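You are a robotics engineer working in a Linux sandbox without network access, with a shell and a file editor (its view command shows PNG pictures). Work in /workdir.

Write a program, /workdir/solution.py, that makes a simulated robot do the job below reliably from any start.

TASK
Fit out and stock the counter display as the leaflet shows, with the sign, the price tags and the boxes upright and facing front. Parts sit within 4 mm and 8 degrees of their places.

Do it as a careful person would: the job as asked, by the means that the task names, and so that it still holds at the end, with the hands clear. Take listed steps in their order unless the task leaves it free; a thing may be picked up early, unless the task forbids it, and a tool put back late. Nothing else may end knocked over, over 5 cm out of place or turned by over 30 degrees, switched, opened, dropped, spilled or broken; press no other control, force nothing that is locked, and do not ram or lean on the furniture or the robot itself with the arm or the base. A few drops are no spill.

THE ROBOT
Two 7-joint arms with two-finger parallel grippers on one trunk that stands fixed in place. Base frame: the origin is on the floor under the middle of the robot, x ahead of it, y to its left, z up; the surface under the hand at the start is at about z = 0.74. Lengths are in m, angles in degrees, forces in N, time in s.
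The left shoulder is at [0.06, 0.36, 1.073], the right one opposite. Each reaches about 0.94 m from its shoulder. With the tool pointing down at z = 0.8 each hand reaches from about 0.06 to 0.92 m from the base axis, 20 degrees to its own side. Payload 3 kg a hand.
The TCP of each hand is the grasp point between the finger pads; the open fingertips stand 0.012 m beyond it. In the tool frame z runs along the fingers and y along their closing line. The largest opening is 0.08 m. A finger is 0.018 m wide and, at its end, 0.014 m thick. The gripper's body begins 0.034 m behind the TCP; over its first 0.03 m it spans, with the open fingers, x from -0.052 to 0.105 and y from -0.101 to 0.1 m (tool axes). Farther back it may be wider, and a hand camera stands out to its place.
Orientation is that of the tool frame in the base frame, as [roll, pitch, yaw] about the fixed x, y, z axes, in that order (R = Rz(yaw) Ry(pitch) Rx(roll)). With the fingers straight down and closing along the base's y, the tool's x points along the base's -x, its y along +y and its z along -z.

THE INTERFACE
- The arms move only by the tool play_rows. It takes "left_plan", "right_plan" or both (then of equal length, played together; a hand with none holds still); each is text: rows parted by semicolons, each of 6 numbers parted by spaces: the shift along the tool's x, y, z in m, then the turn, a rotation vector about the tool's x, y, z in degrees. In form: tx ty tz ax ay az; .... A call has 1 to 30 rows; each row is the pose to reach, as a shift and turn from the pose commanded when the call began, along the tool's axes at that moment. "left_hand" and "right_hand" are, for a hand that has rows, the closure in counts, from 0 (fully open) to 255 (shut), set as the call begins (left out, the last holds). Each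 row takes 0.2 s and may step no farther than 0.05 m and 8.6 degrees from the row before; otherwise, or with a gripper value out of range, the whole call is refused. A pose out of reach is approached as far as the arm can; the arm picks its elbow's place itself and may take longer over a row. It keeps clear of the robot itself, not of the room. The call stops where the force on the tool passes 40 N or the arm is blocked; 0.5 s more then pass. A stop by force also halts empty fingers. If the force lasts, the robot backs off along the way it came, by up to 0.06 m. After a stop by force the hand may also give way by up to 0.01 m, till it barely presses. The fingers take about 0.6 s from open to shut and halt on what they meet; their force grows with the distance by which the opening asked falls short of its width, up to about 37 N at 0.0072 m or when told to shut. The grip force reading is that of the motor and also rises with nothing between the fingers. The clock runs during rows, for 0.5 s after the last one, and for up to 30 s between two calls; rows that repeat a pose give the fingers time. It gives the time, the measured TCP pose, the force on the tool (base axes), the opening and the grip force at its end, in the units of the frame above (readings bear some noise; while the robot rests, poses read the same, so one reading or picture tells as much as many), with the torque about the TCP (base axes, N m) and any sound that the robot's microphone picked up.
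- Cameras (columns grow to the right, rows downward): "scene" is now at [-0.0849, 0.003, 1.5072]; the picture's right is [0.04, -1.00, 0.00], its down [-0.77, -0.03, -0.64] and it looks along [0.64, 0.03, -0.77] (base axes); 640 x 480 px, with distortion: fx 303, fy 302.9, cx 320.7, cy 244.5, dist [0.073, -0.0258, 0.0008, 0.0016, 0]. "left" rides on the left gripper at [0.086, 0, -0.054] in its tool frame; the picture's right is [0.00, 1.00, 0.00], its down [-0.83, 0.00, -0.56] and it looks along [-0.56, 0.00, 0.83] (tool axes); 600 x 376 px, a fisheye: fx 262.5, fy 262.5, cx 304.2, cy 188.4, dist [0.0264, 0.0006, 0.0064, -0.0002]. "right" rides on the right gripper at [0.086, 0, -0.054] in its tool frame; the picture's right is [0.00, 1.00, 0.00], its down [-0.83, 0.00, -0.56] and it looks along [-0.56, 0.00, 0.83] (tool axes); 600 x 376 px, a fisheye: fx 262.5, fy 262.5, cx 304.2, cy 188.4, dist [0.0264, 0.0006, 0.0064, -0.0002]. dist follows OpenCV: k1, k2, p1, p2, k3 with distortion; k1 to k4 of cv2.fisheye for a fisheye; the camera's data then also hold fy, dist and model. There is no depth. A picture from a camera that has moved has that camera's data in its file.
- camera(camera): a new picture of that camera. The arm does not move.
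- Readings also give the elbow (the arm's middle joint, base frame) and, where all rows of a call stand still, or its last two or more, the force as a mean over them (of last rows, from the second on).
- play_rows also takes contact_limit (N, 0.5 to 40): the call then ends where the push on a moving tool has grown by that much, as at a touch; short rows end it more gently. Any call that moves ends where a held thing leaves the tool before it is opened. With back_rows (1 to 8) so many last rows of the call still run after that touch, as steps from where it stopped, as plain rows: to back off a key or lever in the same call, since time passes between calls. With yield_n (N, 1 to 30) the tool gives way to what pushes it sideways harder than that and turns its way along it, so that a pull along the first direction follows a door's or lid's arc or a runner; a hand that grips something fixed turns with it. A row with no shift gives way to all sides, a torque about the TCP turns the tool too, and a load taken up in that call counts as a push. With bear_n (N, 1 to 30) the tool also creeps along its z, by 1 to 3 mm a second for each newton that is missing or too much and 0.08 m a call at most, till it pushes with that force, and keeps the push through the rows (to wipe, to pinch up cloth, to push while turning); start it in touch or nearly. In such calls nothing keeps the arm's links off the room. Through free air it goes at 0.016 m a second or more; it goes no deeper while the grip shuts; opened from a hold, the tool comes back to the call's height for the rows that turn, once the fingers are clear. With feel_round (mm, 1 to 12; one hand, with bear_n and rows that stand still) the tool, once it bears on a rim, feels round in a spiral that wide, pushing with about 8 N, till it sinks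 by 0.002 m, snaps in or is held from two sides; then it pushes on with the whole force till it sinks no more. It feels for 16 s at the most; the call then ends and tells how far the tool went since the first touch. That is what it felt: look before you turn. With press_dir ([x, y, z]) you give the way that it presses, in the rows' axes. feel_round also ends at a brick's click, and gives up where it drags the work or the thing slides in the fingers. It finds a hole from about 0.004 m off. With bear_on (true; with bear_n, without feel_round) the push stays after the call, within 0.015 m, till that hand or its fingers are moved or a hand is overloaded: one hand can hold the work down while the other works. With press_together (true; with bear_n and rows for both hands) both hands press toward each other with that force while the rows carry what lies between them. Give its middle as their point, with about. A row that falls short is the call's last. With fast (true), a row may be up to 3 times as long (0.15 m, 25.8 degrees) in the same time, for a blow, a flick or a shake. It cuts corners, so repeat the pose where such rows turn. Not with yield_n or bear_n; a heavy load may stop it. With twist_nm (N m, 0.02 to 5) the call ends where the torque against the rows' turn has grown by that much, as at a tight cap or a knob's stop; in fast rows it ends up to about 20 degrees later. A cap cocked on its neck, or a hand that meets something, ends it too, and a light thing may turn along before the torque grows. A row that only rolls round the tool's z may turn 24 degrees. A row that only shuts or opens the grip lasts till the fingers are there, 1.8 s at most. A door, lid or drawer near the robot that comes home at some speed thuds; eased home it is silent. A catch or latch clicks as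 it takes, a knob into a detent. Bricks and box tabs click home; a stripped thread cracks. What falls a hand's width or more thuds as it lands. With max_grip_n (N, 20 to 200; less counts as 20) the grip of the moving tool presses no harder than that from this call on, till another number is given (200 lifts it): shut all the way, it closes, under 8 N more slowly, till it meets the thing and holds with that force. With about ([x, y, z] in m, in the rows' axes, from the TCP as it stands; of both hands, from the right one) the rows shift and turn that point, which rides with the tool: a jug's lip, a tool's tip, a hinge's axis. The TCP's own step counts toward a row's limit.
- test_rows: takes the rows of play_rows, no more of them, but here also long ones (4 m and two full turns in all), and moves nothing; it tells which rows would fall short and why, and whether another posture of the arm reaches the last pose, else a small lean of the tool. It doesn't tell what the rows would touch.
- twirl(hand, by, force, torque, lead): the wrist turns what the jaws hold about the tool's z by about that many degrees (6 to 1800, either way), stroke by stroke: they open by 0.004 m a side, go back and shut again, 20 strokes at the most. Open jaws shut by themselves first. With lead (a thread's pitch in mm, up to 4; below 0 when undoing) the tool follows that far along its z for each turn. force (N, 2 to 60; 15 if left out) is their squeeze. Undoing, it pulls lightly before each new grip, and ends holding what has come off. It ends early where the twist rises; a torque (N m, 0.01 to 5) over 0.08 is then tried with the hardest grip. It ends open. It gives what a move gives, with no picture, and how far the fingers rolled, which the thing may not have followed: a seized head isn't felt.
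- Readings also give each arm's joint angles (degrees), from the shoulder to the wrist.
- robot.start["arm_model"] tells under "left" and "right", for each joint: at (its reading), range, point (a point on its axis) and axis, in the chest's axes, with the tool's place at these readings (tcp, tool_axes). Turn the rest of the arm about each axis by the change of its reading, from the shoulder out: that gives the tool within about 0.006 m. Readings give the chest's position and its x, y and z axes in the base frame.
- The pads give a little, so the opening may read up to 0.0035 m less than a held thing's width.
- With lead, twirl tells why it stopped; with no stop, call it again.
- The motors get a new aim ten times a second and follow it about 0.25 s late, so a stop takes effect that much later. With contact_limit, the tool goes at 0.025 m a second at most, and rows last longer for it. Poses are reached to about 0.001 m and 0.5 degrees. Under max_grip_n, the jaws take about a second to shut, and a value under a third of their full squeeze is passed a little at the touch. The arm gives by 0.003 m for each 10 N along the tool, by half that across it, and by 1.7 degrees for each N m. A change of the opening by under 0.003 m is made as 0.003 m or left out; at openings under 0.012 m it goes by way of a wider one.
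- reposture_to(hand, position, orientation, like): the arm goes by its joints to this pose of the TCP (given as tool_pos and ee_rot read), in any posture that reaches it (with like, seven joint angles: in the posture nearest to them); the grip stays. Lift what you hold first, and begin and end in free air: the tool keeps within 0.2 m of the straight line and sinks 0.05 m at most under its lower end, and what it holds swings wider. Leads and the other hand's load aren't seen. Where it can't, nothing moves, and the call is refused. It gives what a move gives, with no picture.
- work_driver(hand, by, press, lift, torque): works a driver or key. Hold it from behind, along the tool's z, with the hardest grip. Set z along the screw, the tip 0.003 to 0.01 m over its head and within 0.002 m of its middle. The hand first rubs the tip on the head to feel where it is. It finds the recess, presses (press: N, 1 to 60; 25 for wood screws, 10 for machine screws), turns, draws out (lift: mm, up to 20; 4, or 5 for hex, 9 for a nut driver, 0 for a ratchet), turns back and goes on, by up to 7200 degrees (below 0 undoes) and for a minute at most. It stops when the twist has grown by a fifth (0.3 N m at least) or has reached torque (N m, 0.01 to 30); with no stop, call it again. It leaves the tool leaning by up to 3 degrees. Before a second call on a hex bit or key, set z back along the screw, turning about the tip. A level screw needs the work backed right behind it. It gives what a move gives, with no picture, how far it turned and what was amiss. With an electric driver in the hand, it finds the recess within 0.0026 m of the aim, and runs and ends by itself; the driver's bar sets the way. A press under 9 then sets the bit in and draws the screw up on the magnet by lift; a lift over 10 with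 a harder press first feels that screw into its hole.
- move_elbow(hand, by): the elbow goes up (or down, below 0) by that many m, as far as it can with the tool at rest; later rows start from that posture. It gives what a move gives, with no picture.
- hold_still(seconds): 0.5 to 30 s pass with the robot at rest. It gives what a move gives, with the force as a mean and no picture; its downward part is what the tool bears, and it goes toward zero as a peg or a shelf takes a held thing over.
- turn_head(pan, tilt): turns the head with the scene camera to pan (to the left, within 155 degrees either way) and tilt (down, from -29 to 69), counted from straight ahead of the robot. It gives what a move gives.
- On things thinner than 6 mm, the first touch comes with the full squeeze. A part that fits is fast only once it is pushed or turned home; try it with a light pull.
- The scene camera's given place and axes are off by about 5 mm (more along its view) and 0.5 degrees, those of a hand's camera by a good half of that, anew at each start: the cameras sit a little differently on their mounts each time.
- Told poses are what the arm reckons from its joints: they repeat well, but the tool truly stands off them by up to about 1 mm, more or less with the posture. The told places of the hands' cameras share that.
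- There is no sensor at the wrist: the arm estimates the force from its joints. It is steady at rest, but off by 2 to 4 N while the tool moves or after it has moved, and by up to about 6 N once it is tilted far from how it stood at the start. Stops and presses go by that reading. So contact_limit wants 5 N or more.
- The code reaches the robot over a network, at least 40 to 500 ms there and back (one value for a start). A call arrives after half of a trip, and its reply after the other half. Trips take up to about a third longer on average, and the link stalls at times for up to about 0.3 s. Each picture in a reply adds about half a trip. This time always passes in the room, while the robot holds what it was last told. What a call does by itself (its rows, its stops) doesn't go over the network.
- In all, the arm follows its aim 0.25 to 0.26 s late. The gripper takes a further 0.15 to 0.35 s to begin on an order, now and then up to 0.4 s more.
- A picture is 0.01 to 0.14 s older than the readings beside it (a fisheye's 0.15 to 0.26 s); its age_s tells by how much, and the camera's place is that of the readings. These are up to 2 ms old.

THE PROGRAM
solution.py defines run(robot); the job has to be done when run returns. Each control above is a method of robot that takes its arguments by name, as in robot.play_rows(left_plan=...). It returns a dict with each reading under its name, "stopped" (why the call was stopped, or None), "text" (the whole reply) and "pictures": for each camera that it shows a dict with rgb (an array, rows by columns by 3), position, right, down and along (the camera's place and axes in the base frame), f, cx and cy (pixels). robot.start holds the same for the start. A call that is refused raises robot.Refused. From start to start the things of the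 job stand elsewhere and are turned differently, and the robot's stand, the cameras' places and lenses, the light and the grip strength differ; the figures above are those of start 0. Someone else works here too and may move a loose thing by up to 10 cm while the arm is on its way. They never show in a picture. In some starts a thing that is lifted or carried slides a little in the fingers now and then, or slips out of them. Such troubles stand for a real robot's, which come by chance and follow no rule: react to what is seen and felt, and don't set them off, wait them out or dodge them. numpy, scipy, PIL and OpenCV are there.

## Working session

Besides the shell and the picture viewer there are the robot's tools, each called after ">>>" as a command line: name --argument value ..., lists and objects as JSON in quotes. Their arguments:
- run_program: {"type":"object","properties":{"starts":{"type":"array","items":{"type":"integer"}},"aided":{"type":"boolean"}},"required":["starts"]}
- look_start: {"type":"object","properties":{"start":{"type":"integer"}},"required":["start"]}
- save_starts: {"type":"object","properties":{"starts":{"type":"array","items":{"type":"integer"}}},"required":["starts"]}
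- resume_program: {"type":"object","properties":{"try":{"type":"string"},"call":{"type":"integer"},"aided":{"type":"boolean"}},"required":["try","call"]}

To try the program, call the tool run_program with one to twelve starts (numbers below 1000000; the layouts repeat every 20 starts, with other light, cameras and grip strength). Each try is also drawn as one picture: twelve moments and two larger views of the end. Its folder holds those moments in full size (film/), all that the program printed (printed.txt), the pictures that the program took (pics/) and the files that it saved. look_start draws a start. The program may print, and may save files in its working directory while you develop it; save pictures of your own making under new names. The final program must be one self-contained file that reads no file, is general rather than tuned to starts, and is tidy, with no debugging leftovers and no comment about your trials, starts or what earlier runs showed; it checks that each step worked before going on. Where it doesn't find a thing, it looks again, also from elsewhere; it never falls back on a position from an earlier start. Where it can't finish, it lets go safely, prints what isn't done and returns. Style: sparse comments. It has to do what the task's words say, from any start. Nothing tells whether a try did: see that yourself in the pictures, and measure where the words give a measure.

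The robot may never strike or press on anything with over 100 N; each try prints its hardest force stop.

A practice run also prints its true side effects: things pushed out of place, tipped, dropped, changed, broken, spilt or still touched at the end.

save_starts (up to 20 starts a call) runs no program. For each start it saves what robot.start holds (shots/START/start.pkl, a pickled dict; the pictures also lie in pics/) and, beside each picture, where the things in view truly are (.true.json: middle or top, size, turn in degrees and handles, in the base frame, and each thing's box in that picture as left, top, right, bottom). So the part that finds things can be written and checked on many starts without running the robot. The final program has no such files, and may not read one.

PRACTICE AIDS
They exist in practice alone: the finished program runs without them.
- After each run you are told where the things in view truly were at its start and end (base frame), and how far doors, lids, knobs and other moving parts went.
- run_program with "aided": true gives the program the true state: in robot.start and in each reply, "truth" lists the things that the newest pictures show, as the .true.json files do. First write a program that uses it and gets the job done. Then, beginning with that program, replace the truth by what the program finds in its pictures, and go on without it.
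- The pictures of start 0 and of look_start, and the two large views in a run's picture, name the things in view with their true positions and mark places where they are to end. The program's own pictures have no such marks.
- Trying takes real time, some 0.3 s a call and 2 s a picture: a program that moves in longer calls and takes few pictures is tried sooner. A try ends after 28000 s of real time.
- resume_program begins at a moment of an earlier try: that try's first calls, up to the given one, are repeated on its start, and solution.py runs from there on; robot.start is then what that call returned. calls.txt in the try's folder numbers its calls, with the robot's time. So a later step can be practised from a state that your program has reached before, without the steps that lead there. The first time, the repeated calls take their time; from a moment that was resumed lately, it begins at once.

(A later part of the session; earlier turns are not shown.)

```bash
cd /workdir; cat src/p3_plan.py src/p4_body.py
```

```text
# ---------------------------------------------------------------- reach and clearance

RULED_OUT = 40


class Arm:
    """One arm's kinematics, with the elbow kept up."""

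    def __init__(self, start, hand):
        model = start['arm_model'][hand]
        chest = frame(start['chest position'], np.array(start['chest axes']).T)
        self.points = apply(chest, model['point'])
        self.axes = unit(np.array(model['axis']) @ chest[:3, :3].T)
        self.home = chest @ frame(model['tcp'], np.array(model['tool_axes']).T)
        self.zero = np.array(model['at']) * DEG
        self.low, self.high = (np.array(model['range']) + [6, -6]).T * DEG
        self.low[3] = 36 * DEG
        self.low[2] = self.high[2] = 0
        self.neighbour = apply(chest, start['arm_model'][other(hand)]['point'][0])

    def forward(self, q):
        T, points, axes = np.tile(np.eye(4), (len(q), 1, 1)), [], []
        for point, axis, angle in zip(self.points, self.axes, (q - self.zero).T):
            points.append(T[:, :3, :3] @ point + T[:, :3, 3])
            axes.append(T[:, :3, :3] @ axis)
            R = Rotation.from_rotvec(np.outer(angle, axis)).as_matrix()
            T = T @ frames(point - R @ point, R)
        return T @ self.home, np.stack(points, 1), np.stack(axes, 1)

    def bearings(self, T):
        """The direction from the shoulder to the wrist, and the tool's twist from it."""
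        wrist = T[:, :3, 3] - 0.207 * T[:, :3, 2] - self.points[0]
        bearing, M = np.arctan2(wrist[:, 1], wrist[:, 0]), T @ DOWN
        return bearing, np.arctan2(M[:, 1, 0] - M[:, 0, 1], M[:, 0, 0] + M[:, 1, 1]) - bearing

    def solve(self, T):
        """Joint angles that come nearest to each pose, and by how much they miss it."""
        (bearing, twist), (_, twist0) = self.bearings(T), self.bearings(self.home[None])
        q = np.tile(np.array([0, 25, 0, 100, 0, 55, 0]) * DEG, (len(T), 1))
        q[:, 0] = self.axes[0, 2] * bearing
        middle = (self.low[6] + self.high[6]) / 2
        q[:, 6] = (self.zero[6] + self.axes[6, 2] * (twist - twist0) - middle + np.pi) % (2 * np.pi) - np.pi + middle
        q = q.clip(self.low, self.high)
        for _ in range(16):
            at, points, axes = self.forward(q)
            swing = Rotation.from_matrix(T[:, :3, :3] @ at[:, :3, :3].transpose(0, 2, 1)).as_rotvec()
            error = np.c_[T[:, :3, 3] - at[:, :3, 3], swing]
            J = np.concatenate([np.cross(axes, at[:, None, :3, 3] - points), axes], 2)
            free = np.ones(q.shape)
            for _ in range(2):
                K = J * free[..., None]
                step = np.linalg.solve(K @ K.transpose(0, 2, 1) + 3e-4 * np.eye(7), K @ error[..., None])[..., 0]
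                free[((q <= self.low) & (step <= 0)) | ((q >= self.high) & (step >= 0))] = 0
            q = (q + step / np.maximum(abs(step).max(1, keepdims=True) / 0.35, 1)).clip(self.low, self.high)
        return q, norm(error * [1, 1, 1, 0.2, 0.2, 0.2], axis=1)

    def strain(self, T):
        """A cost for postures near the end of the arm's reach, the end of a joint's travel or the other arm."""
        q, miss = self.solve(T)
        room = np.minimum(q - self.low, self.high - q)[:, [1, 4, 5, 6]].min(1) / DEG
        cost = 3 * ramp(q[:, 3] / DEG, 65, 36) ** 2 + 3 * ramp(room, 20, 0) ** 2 + 3 * ramp(abs(q[:, 4]) / DEG, 40, 130)
        apart = np.min([norm((T[:, :3, 3] - back * T[:, :3, 2] - self.neighbour)[:, :2], axis=1) for back in (0, 0.2)], 0)
        cost += 3 * ramp(apart, 0.35, 0.27) + RULED_OUT * (apart < 0.27)
        cost += 7 * ramp(q[:, 3] / DEG, 45, 36) + ramp(q[:, 3] / DEG, 150, 168)
        return cost + (miss > 0.7 * MM) * (RULED_OUT + 300 * miss)


FAN = np.array([[0, np.cos(a), np.sin(a)] for a in np.arange(9, 180, 9) * DEG])


def clearance(poses, solids, obstacles):
    """For each pose, a lower bound of the gap between unrotated solids carried at it and the obstacles."""
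    centres, halves = np.array([s.pose[:3, 3] for s in solids]), np.array([s.half for s in solids])
    size = (norm(centres, axis=1) + norm(halves, axis=1)).max()
    gap = np.full(len(poses), 0.1)
    for obstacle in obstacles:
        T = inv(obstacle.pose) @ poses
        R = T[:, :3, :3]
        apart = abs(centres @ R.transpose(0, 2, 1) + T[:, None, :3, 3]) - halves @ abs(R).transpose(0, 2, 1)
        near = (apart - obstacle.half).max(2).min(1) < gap
        near &= norm(np.maximum(abs(T[:, :3, 3]) - obstacle.half, 0), axis=1) < size + gap
        if not near.any():
            continue
        T, R = T[near], R[near]
        own = R.transpose(0, 2, 1)
        fixed = np.r_[np.eye(3), FAN] if obstacle.round else np.eye(3)
        crossed = unit(np.cross(own[:, :, None], np.eye(3)).reshape(-1, 9, 3))
        n = np.concatenate([np.broadcast_to(fixed, (len(T), *fixed.shape)), own, crossed], 1)
        if obstacle.round:
            width = abs(n[..., 0]) * obstacle.half[0] + norm(n[..., 1:], axis=2) * obstacle.half[1]
        else:
            width = abs(n) @ obstacle.half
        width = width + (norm(n, axis=2) < 0.5)
        m = n @ R
        apart = abs(m @ centres.T + n @ T[:, :3, 3:]) - abs(m) @ halves.T - width[..., None]
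        gap[near] = np.minimum(gap[near], apart.max(1).min(1))
    return gap


def raised(T, height):
    return shift(z=height) @ T


# ---------------------------------------------------------------- choosing grasps

# pick and grip: the tool's pose in the thing's frame, taking and setting down; wide and slack: the
# openings for that; release: where the thing is let go, just over its seat if the fingers lack room.
Grasp = namedtuple('Grasp', 'cost hand side thing pick grip release wide slack')


def grip_poses(along, height, side, lean, roll):
    spin = turns('x', roll)
    centres = (spin[:, :, 2] * height[:, None] + np.outer(along, [1, 0, 0])) * MM
    return frames(centres, spin @ turns('y', lean)) @ turn('z', side) @ DOWN


def grasp_bounds(kind, bold=False):
    """Limits in mm and degrees of: along, height, lean, roll, roll at the pick, drop, miss to the side."""
    a, _, c = np.array(kind.half) / MM
    if kind.form == 'roll':
        roll, drop, miss = (55, 24, 19) if bold else (45, 11, 9)
        return np.array([[13 - a, a - 13], [3, 6], [-45, 45], [-roll, roll], [-35, 35], [0, drop], [-miss, miss]])
    height, drop = ([c - 22, c - 8], 0) if kind.form == 'plate' else ([c - 20, c - 3], 22)
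    return np.array([[11 - a, a - 11], height, [-60, 60], [0, 0], [0, 0], [0, drop], [0, 0]])


def lift_height(kind):
    """How far a thing must rise to be clear of its holder or cradle."""
    return (42 if kind == SIGN else 27) * MM


def tightness(gap, enough, least):
    """A cost that grows as a gap falls under enough mm, and rules it out under least."""
    gap = gap / MM
    return 4 * np.maximum((enough - gap) / (enough - least), 0) ** 1.5 + RULED_OUT * (gap < least)


def best_opening(tools, openings, obstacles, enough):
    """Of the openings, widest first, the one that leaves the fingers most room, with its cost."""
    costs = np.array([tightness(clearance(tools, fingers(w), obstacles), enough, -1) + 0.3 * k
                      for k, w in enumerate(openings)])
    return costs.min(0), openings[costs.argmin(0)]


def place_costs(arm, kind, goal, side, X, obstacles):
    along, height, lean, roll, _, drop, miss = X.T
    a, width, c = kind.half[0], 2 * kind.half[1], kind.half[2]
    grips = grip_poses(along, height, side, lean, roll)
    release = np.tile(goal, (len(X), 1, 1))
    release[:, :3, 3] += (np.outer(drop, [0, 0, 1]) + np.outer(miss, goal[:3, 1])) * MM
    tools, bare = release @ grips, grip_poses(along, height, side, lean, 0 * roll)
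    end = inv(bare @ CAMERA) @ [a if side else -a, 0, c, 1]
    cost = 2 * (along * MM / a) ** 2 + (lean / 30) ** 2 + abs(lean) / 30 + (roll / 40) ** 2 + abs(roll) / 80
    cost += drop / 30 + 0.1 * abs(height - (4.5 if kind.form == 'roll' else c / MM - 22))
    if kind.form == 'roll':
        cost += drop / 11 + abs(miss) / 8 + 2 * ramp(drop, 11, 24) + 2 * ramp(abs(miss), 9, 19) + RULED_OUT * (abs(miss) > drop)
    # On letting go the jaws swing wide for a moment. A roll that they nudge rolls back, a box stays off its place.
    cost += (12 if kind == BOX else 1) * ramp(clearance(tools, fingers(width + 14 * MM), obstacles), 2 * MM, -3 * MM)
    cost += 2.5 * ramp(np.arctan2(-end[:, 1], end[:, 2]) / DEG, 20, 36)
    cost += tightness(clearance(bare, PALM + WRIST, [Thing(kind, np.eye(4)).solid]), 12, 6)
    cost += tightness(clearance(tools, PALM + WRIST, obstacles), 14, 2.5)
    slacks = width + np.array([14, 9] if kind.form == 'plate' else [10, 6, 2.5]) * MM
    tight, slack = best_opening(tools, slacks, obstacles, 3)
    above = raised(tools, lift_height(kind) + 8 * MM)
    cost += tight + tightness(clearance(above, hand_solids(width), obstacles), 3, 0)
    return cost + np.maximum(arm.strain(tools), arm.strain(above)), grips, release, slack


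def pick_costs(arm, thing, side, flip, X, obstacles):
    kind = thing.kind
    picks = turn('z', flip) @ grip_poses(X[:, 0], X[:, 1], side, X[:, 2], X[:, 4])
    tools = thing.pose @ picks
    wides = 2 * kind.half[1] + np.array([26, 16] if kind.form == 'plate' else [26, 16, 10, 6, 3]) * MM
    cost, wide = best_opening(tools, wides, obstacles, 6)
    cost += tightness(clearance(tools, PALM + WRIST, obstacles), 14, 2.5) + abs(X[:, 4]) / 30
    cost += 2 * norm(tools[:, :2, 3] - arm.points[0, :2], axis=1)
    return cost + np.maximum(arm.strain(tools), arm.strain(raised(tools, lift_height(kind) + 8 * MM))), picks, wide


def search_grasps(arms, things, goal, obstacles, failed, bold):
    """Yields a grasp for each promising hand and side, improved by random search."""
    kind, effort = things[0].kind, 3 if bold else 1
    low, high = grasp_bounds(kind, bold).T
    flips = (0, 180) if kind.form == 'roll' or kind == DIVIDER else (0,)
    around = obstacles(things[0] if len(things) == 1 else None)
    seeds = []
    for (hand, arm), side in product(arms.items(), (0, 180)):
        near = [t for t in things if norm(t.pose[:3, 3] - arm.points[0]) < 1.05]
        if not near:
            continue
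        X = RANDOM.uniform(low, high, (effort * (1200 if kind.form == 'roll' else 300), len(low)))
        X[:, 2:] *= RANDOM.choice([0, 1], X[:, 2:].shape, p=[0.35, 0.65])
        X[:, 5] = np.maximum(X[:, 5], abs(X[:, 6]))
        cost, options = place_costs(arm, kind, goal, side, X, around)[0], []
        order = np.argsort(cost)[:40 * effort]
        for thing, flip in product(near, flips):
            total = cost[order] + pick_costs(arm, thing, side, flip, X[order], obstacles(thing))[0]
            options.append((total.min(), hand, side, thing, flip, X[order[np.argsort(total)[:4 * effort]]]))
        seeds.append(min(options, key=lambda s: s[0]))
    least = min([seed[0] for seed in seeds], default=0)
    for first, hand, side, thing, flip, X in seeds:
        if least < 5 and first > 1.5 * least + 2 + 3 * len(failed):
            continue
        for size in np.geomspace(0.12, 0.015, 3 + 2 * effort):
            mutants = np.repeat(X, 30, 0)
            mutants += RANDOM.normal(size=mutants.shape) * (RANDOM.random(mutants.shape) < 0.5) * size * (high - low)
            X = np.r_[X, mutants.clip(low, high)]
            cost, grips, release, slack = place_costs(arms[hand], kind, goal, side, X, around)
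            more, picks, wide = pick_costs(arms[hand], thing, side, flip, X, obstacles(thing))
            order = np.argsort(cost + more)
            X, k = X[order[:4 * effort]], order[0]
        cost = cost[k] + more[k] + 3 * failed.count((hand, side))
        yield Grasp(cost, hand, side, thing, picks[k], grips[k], release[k], wide[k], slack[k])


def choose_grasp(arms, things, goal, obstacles, failed=()):
    """The best way to take one of the things to goal, or None. obstacles(thing) lists all but that thing."""
    found = []
    for bold in (False, True):
        if not any(grasp.cost < 7 for grasp in found):
            found += search_grasps(arms, things, goal, obstacles, failed, bold)
    return min((grasp for grasp in found if grasp.cost < RULED_OUT), key=lambda grasp: grasp.cost, default=None)


# ---------------------------------------------------------------- passing a toppled plate from hand to hand

# pick and hold: the first hand's pose in the plate's frame, closing and once it has closed; wide: its opening
# for that; meeting: the plate's pose when the second hand takes it by grasp.
Handover = namedtuple('Handover', 'pick hold wide meeting grasp')


def loose_picks(thing, obstacles, count=20000):
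    """Yields ways to take a plate up by its faces or by opposite edges, as (cost, pick, hold, wide)."""
    half = np.array(thing.kind.half)
    for axis in np.flatnonzero(2 * half < OPEN - 6 * MM):
        across, wide = np.eye(3)[axis], min(2 * half[axis] + (26 if axis == 1 else 12) * MM, OPEN)
        y = np.outer(RANDOM.choice((-1, 1), count), across)
        z = unit(np.cross(y, RANDOM.normal(size=y.shape)))
        bite, skew = RANDOM.uniform(1.5, 14, count), RANDOM.uniform(-25, 25, count) * (axis == 1)
        touch = RANDOM.uniform(-1, 1, y.shape) * np.maximum(half - 7 * MM, 0) * (1 - across)
        holds = frames(touch + z * (bite[:, None] - 12) * MM, np.stack([np.cross(y, z), y, z], 2))
        picks = holds @ frames((0, 0, 0), turns('x', skew))
        steep = np.flatnonzero((thing.pose @ picks)[:, 2, 2] < -0.6)
        tools = thing.pose @ picks[steep]
        cost = 3 * ramp(bite[steep], 10, 1.5) + abs(skew[steep]) / 10 + 4 * (1 + tools[:, 2, 2])
        cost += tightness(clearance(tools, fingers(wide), obstacles + [thing.solid]), 2, -1)
        cost += tightness(clearance(tools, PALM + WRIST, obstacles + [thing.solid]), 10, 3)
        for k in np.argsort(cost)[:20]:
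            yield cost[k], picks[steep[k]], holds[steep[k]], wide


def meeting_place(arms, hold, grasp):
    """The pose in the air at which both hands hold a plate with most ease, with its cost."""
    poses = frames((0.45, 0, 1.08), Rotation.random(20000, RANDOM).as_matrix())
    tools = {other(grasp.hand): poses @ hold, grasp.hand: poses @ grasp.grip}
    left, right = (tools[hand][:, :3, 2] for hand in HANDS)
    order = np.argsort(np.maximum(left[:, 2], right[:, 2]) + 0.5 * unit(left - right)[:, 1])[:200]
    cost = sum(arms[hand].strain(tools[hand][order]) for hand in HANDS) + np.linspace(0, 3, len(order))
    return cost.min(), poses[order[cost.argmin()]]


def choose_handover(arms, thing, goals, obstacles):
    """The best way to get a toppled plate to one of the goals, preferably the first, or None."""
    kind, options = thing.kind, []
    picks = [pick for pick in loose_picks(thing, obstacles) if pick[0] < RULED_OUT]
    wide = 2 * kind.half[1] + 26 * MM
    for hand, side, (rank, goal) in product(HANDS, (0, 180), enumerate(goals)):
        X = RANDOM.uniform(*grasp_bounds(kind).T, (300, 7))
        costs, grips, _, slacks = place_costs(arms[hand], kind, goal, side, X, obstacles)
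        for cost, pick, hold, opening in picks:
            total = costs + tightness(clearance(grips, hand_solids(wide), placed(hold, hand_solids(opening))), 18, 8)
            k = total.argmin()
            total = total[k] + cost + arms[other(hand)].strain(thing.pose @ pick[None])[0] + 2 * (rank > 0)
            options.append(Handover(pick, hold, opening, None, Grasp(total, hand, side, thing, grips[k], grips[k], goal, wide, slacks[k])))
    for option in sorted(options, key=lambda option: option.grasp.cost)[:12]:
        cost, meeting = meeting_place(arms, option.hold, option.grasp)
        if option.grasp.cost + cost < RULED_OUT:
            return option._replace(meeting=meeting)
    return None


# ---------------------------------------------------------------- moving and looking

class Setback(Exception):
    """A step went wrong; another attempt may still succeed."""


def twist(T):
    """The tool's turn about the vertical, in degrees from DOWN."""
    M = T @ DOWN
    return np.arctan2(M[1, 0] - M[0, 1], M[0, 0] + M[1, 1]) / DEG


def paced(path, stride, swing=7 * DEG):
    """Poses along a path, a stride or a swing apart at most, easing in and out."""
    steps = [offset(A, B) for A, B in zip(path, path[1:])]
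    effort = np.cumsum([0] + [max(norm(d[:3]) / stride, norm(d[3:]) / swing) + 1e-9 for d in steps])
    if effort[-1] > 3 and stride > 0.01:
        shares = np.r_[0.3, 0.7, np.ones(int(np.ceil(effort[-1])) - 2), 0.7, 0.3]
    else:
        shares = np.ones(int(np.ceil(effort[-1])))
    marks = np.interp(np.cumsum(shares) / shares.sum() * effort[-1], effort, np.arange(len(path)))
    return [path[k] @ nudge(steps[k] * (m - k)) for m, k in zip(marks, np.minimum(marks.astype(int), len(steps) - 1))]


class Body:
    """The robot's controls in terms of poses."""

    def __init__(self, robot):
        self.robot, self.reading = robot, robot.start
        self.arms = {hand: Arm(robot.start, hand) for hand in HANDS}
        self.mounts = {hand: np.eye(4) for hand in HANDS}
        self.biases = {hand: np.zeros(3) for hand in HANDS}
        self.whites = {}
        self.lenses = {hand: View(robot.start['pictures'][hand], hand=hand, opening=OPEN) for hand in HANDS}

    def call(self, control, **arguments):
        try:
            self.reading = {**self.reading, **getattr(self.robot, control)(**arguments)}
        except self.robot.Refused as refusal:
            raise Setback(f'{control} was refused ({refusal})')
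        return self.reading

    def tool(self, hand):
        """The tool's pose, in agreement with the told place of its camera."""
        R = Rotation.from_euler('xyz', self.reading[hand + '_ee_rot'], degrees=True).as_matrix()
        return frame(self.reading[hand + '_tool_pos'] + self.biases[hand], R)

    def opening(self, hand):
        return self.reading[hand + '_opening']

    def look(self, camera):
        picture = self.call('camera', camera=camera)['pictures'][camera]
        if camera == 'scene':
            return View(picture)
        view = View(picture, self.mounts[camera], self.whites.get(camera), camera, self.opening(camera))
        self.biases[camera] += 0.4 * (view.tool - self.tool(camera))[:3, 3].clip(-1.5 * MM, 1.5 * MM)
        return view

    def play(self, hand, poses, opening=None, rest=2, **options):
        """Goes through the poses and rests; tells why the move was stopped, or None."""
        poses = list(poses) + [poses[-1]] * rest
        if opening is not None:
            options[hand + '_hand'] = int(round(255 * np.clip(1 - opening / OPEN, 0, 1)))
        for chunk in np.array_split(poses, int(np.ceil(len(poses) / 22))):
            rows = [offset(self.tool(hand), T) / [1, 1, 1, DEG, DEG, DEG] for T in chunk]
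            options[hand + '_plan'] = '; '.join(' '.join(f'{x:.5f}' for x in row) for row in rows)
            if self.call('play_rows', **options)['stopped']:
                return self.reading['stopped']
            if differ(self.tool(hand), chunk[-1], 15, 5):
                return f'the {hand} arm fell short'
        return None

    def follow(self, hand, path, stride):
        stopped = self.play(hand, paced(path, stride))
        if stopped:
            raise Setback(stopped)

    def line(self, hand, *poses, stride=0.01):
        self.follow(hand, [self.tool(hand), *poses], stride)

    def settle(self, hand, pose):
        for _ in range(3):
            if not differ(self.tool(hand), pose, 0.35, 0.2):
                break
            self.line(hand, pose)

    def feel(self, hand, pose, limit, stride=2.5 * MM):
        """Creeps toward pose until a touch; tells how far short it stopped."""
        self.play(hand, paced([self.tool(hand), pose], stride), rest=1, contact_limit=limit)
        return norm(self.tool(hand)[:3, 3] - pose[:3, 3])

    def grip(self, hand, opening):
        self.play(hand, [self.tool(hand)], opening, rest=5)

    def reaches(self, hand, pose):
        return self.arms[hand].strain(pose[None])[0] < RULED_OUT

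    def route(self, hand, goal, obstacles, load):
        """A path to goal by way of the joints, no higher than the obstacles ask."""
        arm, start, best = self.arms[hand], self.tool(hand), None
        for height in (0, 0.9, 0.95, 1.0, 1.05, 1.1, 1.15, 1.2):
            ups = [raised(T, max(height - T[2, 3], 0)) for T in (start, goal)]
            stops = arm.solve(np.array([start, blend(start, ups[0], 0.5), *ups, blend(goal, ups[1], 0.5), goal]))[0]
            q = np.concatenate([np.linspace(a, b, int(abs(b - a).max() / (2 * DEG)) + 2) for a, b in zip(stops, stops[1:])])
            path = arm.forward(q)[0]
            gap = clearance(path, hand_solids(self.opening(hand)), obstacles)
            if load:
                gap = np.minimum(gap, clearance(path @ load.pose, [load._replace(pose=np.eye(4))], obstacles))
            gone = np.cumsum(np.r_[0, norm(np.diff(path[:, :3, 3], axis=0), axis=1)])
            wanted = np.minimum(np.minimum(gap[0] + 0.15 * gone, gap[-1] + 0.15 * (gone[-1] - gone)), 0.025)
            lack = (wanted - gap).max()
            if best is None or lack < best[0] - 1 * MM:
                best = lack, [start, *path[1:-1], goal], gap.min() - min(gap[0], gap[-1], 0)
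            if lack < 2 * MM:
                break
        if best[2] < -1 * MM:
            raise Setback('there is no free way')
        return best[1]

    def travel(self, hand, goal, obstacles, load=None):
        """Moves through free air, holding load (a solid in the tool's frame) if there is one."""
        self.follow(hand, self.route(hand, goal, obstacles, load), 0.042)

    def untwist(self, hand):
        """Brings a drifted elbow back up; call it in free air."""
        if abs(self.reading[hand + '_joint angles'][2]) > 25:
            like = self.arms[hand].solve(self.tool(hand)[None])[0][0] / DEG
            with suppress(Setback):
                self.call('reposture_to', hand=hand, position=list(self.reading[hand + '_tool_pos']),
                          orientation=list(self.reading[hand + '_ee_rot']), like=like.tolist())

    def vantages(self, hand, centre, points, distance, yaw, asides, obstacles, shun):
        """Tool poses from which the camera sees the points, preferably not from the eye shun, as (cost, pose)."""
        poses, costs = [], []
        for dyaw, tilt, slant, aside, far in product([0, 180] + both([25, 50, 90, 135]), (0, 15, -15, -30),
                                                     (23, 35), asides, (1, 1.3)):
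            T = turn('z', yaw + dyaw) @ turn('y', tilt) @ DOWN
            ray = unit(np.array([-np.sin(slant * DEG), aside, np.cos(slant * DEG)]))
            poses.append(shift(*centre) @ T @ shift(*(-far * distance * ray - CAMERA[:3, 3])))
            costs.append(abs(dyaw) / 60 + abs(tilt) / 20 + (slant - 23) / 20 + 3 * (far - 1) + 0.5 * asides.index(aside))
        poses = np.array(poses)
        costs = costs + self.arms[hand].strain(poses) + tightness(clearance(poses, hand_solids(OPEN), obstacles), 50, 20)
        if shun is not None:
            costs += 6 * ramp(norm((poses @ CAMERA)[:, :3, 3] - shun, axis=1), 0.12, 0.04)
        lens, found = self.lenses[hand], []
        for k in np.argsort(costs)[:40]:
            if costs[k] < min([RULED_OUT] + [cost for cost, _ in found]):
                lens.pose = poses[k] @ CAMERA
                found.append((costs[k] + 10 * (1 - lens.shows(points, obstacles).mean()), poses[k]))
        return found
```

```bash
cd /workdir; cat src/p5_room.py src/p6_job.py
```

```text
# ---------------------------------------------------------------- what is where

PARK = {'left': shift(0.32, 0.62, 1.15) @ DOWN, 'right': shift(0.32, -0.62, 1.15) @ DOWN}
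FURNITURE = [block(0, 2000, -1500, 1500, 700, 748), block(1040, 2000, -1500, 1500, 700, 2000)]
RASTER = grid((400, 680), (0, 250, -250, 500, -500), [TABLE / MM + 30])
GROUPS = ((RED,), (GREEN,), (SILVER,), (BOX,), (SIGN, DIVIDER, *TAGS.values()))


def rim_points(thing):
    a, b, c = np.array(thing.kind.half) / MM
    return apply(thing.pose, grid(np.linspace(-a, a, 5), both([b + 1]), [12 if thing.kind.form == 'roll' else c + 1]))


def overlap(a, b):
    return clearance(a.pose[None], [Solid(np.eye(4), np.array(a.kind.half) * [0.9, 0.6, 0.6])], [b.solid])[0] < 0


class Room:
    """What is known of the things on the table, and the ways to find out more."""

    def __init__(self, body, kit):
        self.body, self.kit = body, kit
        self.display, self.fixtures, self.things = None, list(FURNITURE), []

    def obstacles(self, but=None):
        display = [] if self.display is None else placed(self.display, DISPLAY)
        return self.fixtures + display + [t.solid for t in self.things if t is not but]

    def blockers(self, thing):
        return self.obstacles(thing) + (holder(thing) if thing.kind.form == 'plate' else [])

    def missing(self, kind):
        return self.kit.count(kind) - sum(t.kind == kind for t in self.things)

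    def on_display(self, pose):
        return (abs(apply(inv(self.display), pose[:3, 3]))[:2] < BASE[0].half[:2]).all()

    def park(self, hand):
        if differ(self.body.tool(hand), PARK[hand], 20, 10):
            self.body.travel(hand, PARK[hand], self.obstacles())
            self.body.untwist(hand)

    def go(self, hand, pose):
        self.park(other(hand))
        self.body.travel(hand, pose, self.obstacles())

    def overviews(self):
        """Pictures of the table from the head, with the hands out of the way."""
        for pan in (0, 25, -25):
            for hand in HANDS:
                self.park(hand)
            self.body.call('turn_head', pan=pan, tilt=50)
            yield self.body.look('scene')

    def look_at(self, centre, points, distance, hands=HANDS, yaw=0, asides=(0,), shun=None):
        body = self.body
        choices = [(cost + 2 * norm(centre - body.arms[hand].points[0]), hand, pose) for hand in hands
                   for cost, pose in body.vantages(hand, centre, points, distance, yaw, asides, self.obstacles(), shun)]
        if not choices:
            raise Setback('there is no place to look from')
        _, hand, pose = min(choices, key=lambda c: c[0])
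        self.go(hand, pose)
        body.untwist(hand)
        if body.opening(hand) < OPEN - 4 * MM:
            body.grip(hand, OPEN)
        return body.look(hand)

    def look_closely(self, thing, hands, yaw, shun=None):
        """A picture of one thing from above and, unless it is a roll, a little from its front."""
        front = np.sign((turn('z', yaw) @ DOWN)[:3, 1] @ thing.pose[:3, 1]) or 1
        asides = {'plate': (0.4, -0.4), 'box': (0.5, -0.5), 'roll': (0, 0.3, -0.3)}[thing.kind.form]
        top = raised(thing.pose, thing.kind.half[2] * 0.7)[:3, 3]
        distance = 0.155 + 0.7 * thing.kind.half[0]
        return self.look_at(top, rim_points(thing), distance, hands, yaw, [a * front for a in asides], shun)

    def survey(self):
        scene = next(self.overviews())
        for _, pose in spot_leaflet(scene)[:1]:
            self.fixtures += placed(pose, [LEAFLET._replace(half=LEAFLET.half + 0.015)])
        for kind in (SIGN, DIVIDER, BOX, SILVER, RED, GREEN):
            self.things += self.glimpse(scene, kind)[:self.missing(kind)]
        self.find_display(scene)
        for kinds in GROUPS:
            rough = [t for t in self.things if t.kind in kinds]
            if rough:
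                centre = np.median([t.pose[:3, 3] for t in rough], 0) - np.array([0.03, 0, 0.02]) * (SIGN in kinds)
                points = np.concatenate([rim_points(t) for t in rough])
                view = self.look_at(centre, np.r_[[centre], points[norm(points - centre, axis=1) < 0.3]], 0.33)
                self.things = [t for t in self.things if t not in rough]
                for kind in kinds:
                    self.detect(view, kind, centre, 0.28)
        dev('survey', self)  #DEV
        for kinds in GROUPS[::-1]:
            clues = [t.pose[:3, 3] for t in self.things if t.kind in kinds]
            for kind in kinds:
                while self.missing(kind) and self.search(kind, clues and [np.mean(clues, 0)]):
                    pass

    def find_display(self, *scenes):
        """Measures the display, and with it the hand cameras; what stands on it moves along with it."""
        riders = [] if self.display is None else [(t, inv(self.display) @ t.pose) for t in self.things if self.on_display(t.pose)]
        points = grid((-220, -110, 0, 110, 220), (-150, 0, 150), [120])

        def assume(pose):
            self.display = pose
            for thing, seat in riders:
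                thing.pose = pose @ seat

        for scene in chain(scenes, self.overviews()):
            for _, rough in spot_display(scene)[:2]:
                assume(rough)
                views = [self.look_at(apply(rough, (0, 0, 0.05)), apply(rough, points), 0.31, [hand], side * yaw)
                         for hand, side in zip(HANDS, (1, -1)) for yaw in (20, -45, -110)]
                for _, pose in spot_display(views[1], rough)[:1]:
                    assume(pose)
                fit, mounts = calibrate(views, self.display, [t.solid for t in self.things])
                dev('calibrated', self, fit)  #DEV
                if fit.support > 0.5:
                    assume(fit.pose)
                    self.body.mounts = mounts
                    self.body.whites = {h: np.median([v.white for v in views if v.hand == h], 0) for h in HANDS}
                    return
        raise Setback('the display was not found')

    def glimpse(self, scene, kind):
        """Rough places of things of this kind that aren't known yet."""
        found = [Thing(kind, pose) for _, pose in spot(scene, kind, (0.55, 0, footing(kind)), 0.8, 4 * MM)]
        return [t for t in found if not any(known.kind == kind and overlap(t, known) for known in self.things)]

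    def detect(self, view, kind, centre, extent):
        """Adds the missing things of this kind that the picture shows; tells whether there were any."""
        found, before = [], len(self.things)
        for score, pose in spot(view, kind, (*centre[:2], footing(kind)), extent, 2 * MM):
            thing = Thing(kind, pose)
            fit = fit_thing([view], thing, self.blockers(thing), spread(10, 10, 0.3, 0, 0, 5))
            in_sight = view.shows(rim_points(thing), self.obstacles()).mean() > 0.45
            if in_sight and fit.support > max(0.55, 0.22 / score) and fit.count > 15:
                away = fit.pose[0, 1 if kind.form == 'plate' else 0] > 0
                found.append((score * fit.support, Thing(kind, fit.pose @ turn('z', 0 if away else 180))))
        for _, thing in sorted(found, key=lambda f: -f[0]):
            if self.missing(kind) and not any(overlap(thing, known) for known in self.things):
                self.things.append(thing)
        return len(self.things) > before

    def scan(self, kind, centre, yaw):
        with suppress(Setback):
            view = self.look_at(centre, centre + grid((-100, 0, 100), (-100, 0, 100), [40]), 0.3, yaw=yaw)
            dev('note', self, 'scan', kind.name, str(centre.round(2)))  #DEV
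            return self.detect(view, kind, centre, 0.28)
        return False

    def search(self, kind, clues=()):
        """Looks from one place after another for a missing thing; tells whether it turned up."""
        glimpses = (t.pose[:3, 3] for scene in self.overviews() for t in self.glimpse(scene, kind)[:2])
        spots = chain(product(clues, (60, -60, 0)), ((centre, 0) for centre in chain(glimpses, RASTER)))
        return any(self.scan(kind, centre, yaw) for centre, yaw in spots)

    def recover(self, thing, last_seen):
        self.things.remove(thing)
        self.search(thing.kind, [np.r_[last_seen[:2, 3], footing(thing.kind)]])

    def confirm(self, thing, hands, yaw):
        """Corrects a thing's pose by a close look, or by two where one leaves doubt; tells whether it is there."""
        views, blockers = [self.look_closely(thing, hands, yaw)], self.blockers(thing)
        least = 0.42 if thing.kind.form == 'roll' else 0.55
        fit = fit_thing(views, thing, blockers, spread(4, 4, 0.5, 0, 0.5, 3))
        dev('measure', self, views[0], thing, fit)  #DEV
        if fit.support < least + 0.15 or fit.ends < 0.5 or differ(thing.pose, fit.pose, 2.8, 3):
            views.append(self.look_closely(thing, HANDS, yaw, views[0].eye))
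            flat = Thing(thing.kind, raised(level(thing.pose), -abs(thing.pose[2, 0]) * thing.kind.half[0]))
            fit = refit(views, flat, blockers, spread(6, 6, 0.5, 0, 0.3, 4))
            if fit.support < 0.8:
                tips = [tipped(thing.kind, end, degrees) for end in (-1, 1) for degrees in (4, 8, 13, 19)]
                raked = refit(views, flat, blockers, spread(6, 6, 3, 2, 3, 4), tips)
                if raked.support > fit.support + 0.12 and raked.pose[2, 3] > flat.pose[2, 3] - 1.5 * MM:
                    fit = raked
            dev('again', self, views[1], thing, fit)  #DEV
        if fit.support < least or fit.ends < 0.4:
            self.recover(thing, thing.pose)
            return False
        thing.pose = fit.pose
        if thing.kind.form != 'roll' and thing.kind != DIVIDER:
            if any(faces_backward(view, thing, blockers) for view in views):
                dev('note', self, 'BACKWARD')  #DEV
                thing.pose = thing.pose @ turn('z', 180)
        return True


# ---------------------------------------------------------------- the job

# Where a hand holds a thing up, and where the other hand then looks at it from the side.
SHOW = {hand: shift(0.42, s * 0.13, 1.16) @ DOWN for hand, s in zip(HANDS, (1, -1))}
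PEER = {hand: shift(0.42, s * 0.06, 1.17) @ turn('z', -s * 90) @ turn('y', -40) @ DOWN for hand, s in zip(HANDS, (1, -1))}
DITHERS = [shift(y=y * MM) for y in (0, 1.5, -1.5, 3, -3)]


class DisplayMoved(Setback):
    pass


def withdrawn(tool, kind, distance):
    return tool @ shift(z=-distance) if kind.form == 'roll' else raised(tool, distance)


class Carry:
    """One thing, from the fingers' closing on it till they let go."""

    def __init__(self, room, grasp):
        self.room, self.body, self.grasp = room, room.body, grasp
        self.hand, self.thing, self.kind = grasp.hand, grasp.thing, grasp.thing.kind
        self.clear, self.dithers = lift_height(self.kind) + 8 * MM, cycle(DITHERS)
        self.body.grip(self.hand, 0)
        self.grip = inv(self.thing.pose) @ self.body.tool(self.hand)
        self.grip[1, 3] = grasp.pick[1, 3]
        self.first_grip, self.first_view = self.grip, self.body.look(self.hand)
        dev('gripped', room, self.first_view, self.thing, self.grip)  #DEV

    @property
    def held(self):
        return self.body.opening(self.hand) > 0.8 * self.kind.half[1]

    @property
    def pose(self):
        return self.body.tool(self.hand) @ inv(self.grip)

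    def check(self):
        if not self.held:
            raise Setback('the fingers are empty')

    def headroom(self, tool):
        """How high over this pose the thing is clear even if it has slid down, as far as the arm reaches."""
        heights = self.clear + np.array([45, 30, 15]) * MM
        return next((h for h in heights if self.body.reaches(self.hand, raised(tool, h))), self.clear)

    def rise(self):
        tool = self.body.tool(self.hand)
        self.body.line(self.hand, raised(tool, self.headroom(tool)))
        self.check()

    def bring(self, tool):
        """Carries the thing through free air, leaving room for it to slide."""
        load = Solid(inv(self.grip) @ shift(z=-12 * MM), np.array(self.kind.half) + [0, 0, 12 * MM])
        if self.kind.form == 'roll':
            load = load._replace(pose=inv(self.body.tool(self.hand)) @ raised(level(self.pose), -12 * MM))
        self.body.travel(self.hand, tool, self.room.obstacles(self.thing), load)
        self.check()

    def watch(self):
        """Takes a picture and notes how the thing now sits in the fingers."""
        view = self.body.look(self.hand)
        self.check()
        if self.kind.form == 'plate':
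            self.grip = fit_held_plate(view, self.kind, self.grip, spread(4, 1, 0.7, 0.3, 0.7, 0.3))
        else:
            move, match = slide(self.first_view, view, self.kind, self.first_grip)
            dev('slide', self.room, move, match)  #DEV
            if match > 0.6 and differ(np.eye(4), move, 1.5, 1.5):
                self.grip = self.first_grip @ inv(move)
        dev('watch', self.room, view, self.thing, self.grip)  #DEV
        return view

    def show(self):
        """Holds the thing up for the other hand's camera, to see how it sits in the fingers."""
        body, looker = self.body, other(self.hand)
        self.bring(SHOW[self.hand])
        hand = placed(body.tool(self.hand), hand_solids(body.opening(self.hand)))
        body.travel(looker, PEER[looker], self.room.obstacles(self.thing) + hand)
        starts = [shift(x * MM, 0, z * MM) @ turn('y', pitch) for x, z, pitch in product((0, -9, 9), (0, -8, -16), (0, -9, 9))]
        view = body.look(looker)
        fit = refit([view], Thing(self.kind, self.pose), hand, spread(6, 0.3, 6, 0, 6, 0), starts[1:])
        dev('shown', self.room, view, Thing(self.kind, self.pose), fit)  #DEV
        if fit.support > 0.5:
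            self.grip = inv(fit.pose) @ body.tool(self.hand)
            self.first_grip, self.first_view = self.grip, body.look(self.hand)
        self.room.park(looker)

    def sight(self, target):
        """The target as a new picture shows it, if it lies on the display."""
        room = self.room
        if not room.on_display(target):
            return target
        view = self.watch()
        ends = apply(target, np.outer((-1, 1), [self.kind.half[0], 0, 0]) - [0, 0, self.kind.half[2]])
        blockers = [t.solid for t in room.things if t is not self.thing]
        blockers.append(Solid(self.pose, np.array(self.kind.half) + 2 * MM))
        fit = fit_display(view, room.display, blockers, ends[(ends @ view.tool[:3, 0]).argmax()])
        dev('sight', room, fit)  #DEV
        if fit.support < 0.3:
            raise DisplayMoved('the display is not where it was')
        return fit.pose @ inv(room.display) @ target if self.kind.form == 'plate' else target

    def hover(self, target, height):
        self.body.settle(self.hand, raised(target @ self.grip, height))

    def lower(self, target, height, limit=7):
        """Creeps down till the thing is so high over target; tells how far short a touch stopped it."""
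        stride = 2.5 * MM if self.kind.form == 'plate' else 4 * MM
        short = self.body.feel(self.hand, raised(target @ self.grip, height), limit, stride)
        dev('down', self.room, self.hand, self.thing, short)  #DEV
        self.check()
        return short

    def hook(self, aim, rim):
        """Dips one corner of a plate into the slot, slides it to the slot's end and levels it; tells whether it dipped."""
        tilt = tipped(self.kind, 1, 3.5 * MM / self.kind.half[0] / DEG)
        self.lower(aim @ shift(-3.5 * MM) @ tilt, rim + 4 * MM, 10)
        if self.lower(aim @ shift(-3.5 * MM) @ tilt, rim - 5 * MM, 10) > 3 * MM:
            return False
        self.lower(aim @ shift(2 * MM) @ tilt, rim - 5 * MM, 10)
        self.lower(aim @ shift(2 * MM), rim - 6 * MM, 10)
        return True

    def insert(self, aim, target):
        """Lowers a plate into its slot, corner first if need be; tells how far short it ended."""
        rim = self.clear - 20 * MM
        if self.lower(aim, rim + 6 * MM) > 3 * MM:
            return self.clear
        for straight in [False] if self.kind == SIGN else [True, False, False, False]:
            aim, short = self.sight(target) @ (np.eye(4) if straight else next(self.dithers)), rim
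            self.hover(aim, rim + 6 * MM)
            if straight or self.hook(aim, rim):
                short = self.lower(aim, -2 * MM, 10)
                if short > 4.5 * MM:
                    short = self.lower(aim, -2 * MM, 18)
            if not rim - 3 * MM < short < rim + 4.5 * MM:
                break
            self.body.line(self.hand, raised(self.body.tool(self.hand), 8 * MM))
        return short

    def deliver(self, target):
        """Takes the thing from where it is to target; if it won't go down there, looks at the grip and tries again."""
        if not self.held or abs(self.body.opening(self.hand) - 2 * self.kind.half[1]) > 8 * MM:
            raise Setback('the fingers missed it')
        for attempt in range(3):
            self.rise()
            if attempt:
                self.show()
            elif self.kind.form != 'plate':
                self.watch()
            height = self.headroom(target @ self.grip)
            self.bring(raised(target @ self.grip, height))
            aim = self.sight(target)
            self.hover(aim, height)
            short = self.insert(aim, target) if self.kind.form == 'plate' else self.lower(aim, -0.5 * MM)
            if short < (12 if attempt else 6) * MM:
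                return
        raise Setback('it does not go into its place')

    def let_go(self, opening):
        self.body.grip(self.hand, opening)
        dev('open', self.room, self.hand, self.thing)  #DEV
        self.body.line(self.hand, withdrawn(self.body.tool(self.hand), self.kind, 35 * MM), stride=0.008)

    def put_back(self):
        """Returns the thing to where it came from, or else sets it down where it is."""
        if differ(self.pose, self.thing.pose, 2, 10):
            try:
                self.deliver(self.thing.pose)
            except Setback:
                self.body.feel(self.hand, raised(self.body.tool(self.hand), footing(self.kind) - self.pose[2, 3]), 12)
        self.let_go(self.grasp.wide)


class Job:
    def __init__(self, robot):
        self.steps, self.done, self.emptied = leaflet_steps(), {}, []
        self.failed, self.way = [], (HANDS[0], 0)
        self.body = Body(robot)
        self.room = Room(self.body, [place.kind for place in self.steps])

    def stock(self, kind):
        """The things to choose from; a stray one on the display comes first."""
        things = [t for t in self.room.things if t.kind == kind and t not in self.done.values()]
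        return [t for t in things if self.room.on_display(t.pose)] or things

    def stopovers(self, kind):
        """Free spots for changing hands or grips: a front cradle, or an emptied slot of the rack."""
        if kind.form == 'plate':
            poses = [t.pose for t in self.emptied if t.kind.half == kind.half]
        else:
            poses = [self.room.display @ seat_pose(kind, x, LOWER[0] - 31, LOWER[1]) for x in (-BAY, BAY)]
        spots = [Thing(kind, pose) for pose in poses]
        return [spot for spot in spots if not any(overlap(spot, thing) for thing in self.room.things)]

    def plan(self, place):
        """A grasp and the move's goal: the place, or a stopover from which the place is easier to serve."""
        room, arms, kind = self.room, self.body.arms, place.kind
        if not self.stock(kind) and not room.search(kind):
            raise Setback('it was not found')
        things, goal = self.stock(kind), room.display @ place.pose
        grasp = choose_grasp(arms, things, goal, room.obstacles, self.failed)
        cost = grasp.cost if grasp else RULED_OUT
        if cost > 13 and not room.on_display(things[0].pose):
            for stopover in self.stopovers(kind):
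                first = choose_grasp(arms, things, stopover.pose, room.obstacles, self.failed)
                second = first and choose_grasp(arms, [stopover], goal, lambda _: room.obstacles(first.thing))
                if second and max(first.cost, second.cost) + 3 < cost:
                    return first, stopover.pose
        if not grasp:
            room.confirm(things[0], HANDS, 0)
            raise Setback('no hand can take it there')
        return grasp, goal

    def approach(self, place):
        """Brings the open fingers just over a thing for this place, once it is seen to be there."""
        room, body, grasp, doubted = self.room, self.body, None, False
        for _ in range(6):
            if not grasp:
                grasp, goal = self.plan(place)
                dev('grasp', room, place, grasp, goal)  #DEV
            hand, thing, planned, self.way = grasp.hand, grasp.thing, grasp.thing.pose, (grasp.hand, grasp.side)
            if not room.confirm(thing, [hand], twist(planned @ grasp.pick)) or differ(planned, thing.pose, 6, 4):
                grasp, doubted = None, False
                continue
            above = withdrawn(thing.pose @ grasp.pick, thing.kind, thing.kind.half[2] - grasp.pick[2, 3] + 30 * MM)
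            body.grip(hand, grasp.wide)
            room.go(hand, above)
            body.settle(hand, above)
            fit = fit_thing([body.look(hand)], thing, room.blockers(thing), spread(1.5, 2, 0.3, 0, 0, 1), (10, 7, 4, 3, 2))
            dev('near', room, None, thing, fit)  #DEV
            if doubted or (fit.support > 0.42 and fit.ends > 0.3 and not differ(thing.pose, fit.pose, 4, 3)):
                return grasp, goal
            doubted = True
        raise Setback('it is not where it was seen')

    def move(self, place):
        """Carries a thing to this place, or to a stopover on the way."""
        room, body = self.room, self.body
        grasp, goal = self.approach(place)
        hand, thing = grasp.hand, grasp.thing
        above, tool = body.tool(hand), thing.pose @ grasp.pick
        if body.feel(hand, tool, 7, 4 * MM) > 3 * MM:
            body.line(hand, above)
            raise Setback('the fingers met something')
        body.settle(hand, tool)
        carry, target = Carry(room, grasp), grasp.release @ grasp.grip @ inv(grasp.pick)
        try:
            carry.deliver(target)
        except Setback as setback:
            dev('note', room, 'CARRY', str(setback))  #DEV
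            body.call('hold_still', seconds=1)
            if carry.held:
                carry.put_back()
            else:
                lost = carry.pose
                carry.let_go(grasp.slack)
                if norm((lost - goal)[:2, 3]) < 0.04:
                    thing.pose = goal
                else:
                    room.recover(thing, lost)
            raise
        if not room.on_display(thing.pose):
            self.emptied.append(Thing(thing.kind, thing.pose))
        thing.pose = goal
        carry.let_go(grasp.slack)

    def filled(self, place, tolerance):
        """Looks whether a thing sits well in this place. A plate may lean a little in its slot."""
        room, seat, hand = self.room, self.room.display @ place.pose, self.way[0]
        for thing in self.stock(place.kind):
            if overlap(thing, Thing(place.kind, seat)):
                if not room.confirm(thing, [hand], twist(self.body.tool(hand))):
                    raise Setback('it is not where it was put')
                error = abs(offset(seat, thing.pose)) * [1, 0.6 if place.kind.form == 'plate' else 1, 1, 1, 1, 1]
                if error[:3].max() < tolerance and error[3:].max() < 5 * DEG:
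                    self.done[place.name] = thing
                    return True
                dev('note', room, 'MISPLACED', fmt(offset(seat, thing.pose) / UN))  #DEV
        return False

    def fulfil(self, place):
        self.failed = []
        for attempt in range(8):
            try:
                if self.filled(place, (3.2 if attempt < 3 else 4) * MM):
                    return
                self.move(place)
            except Setback as setback:
                print(f'{place.name}: {setback}')
                dev('note', self.room, 'SETBACK', str(setback))  #DEV
                self.failed.append(self.way)
                if isinstance(setback, DisplayMoved):
                    self.room.find_display()
        raise Setback(f'gave up on the {place.name}')

    def work(self):
        self.room.survey()
        for place in self.steps:
            self.fulfil(place)


def run(robot):
    job = Job(robot)
    try:
        job.work()
    except Setback as setback:
        print('Stopping:', setback)
    for hand in HANDS:
        with suppress(Setback):
            job.room.park(hand)
    left = [place.name for place in job.steps if place.name not in job.done]
    print('Not done: ' + '; '.join(left) if left else 'The display is fitted out and stocked.')
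```

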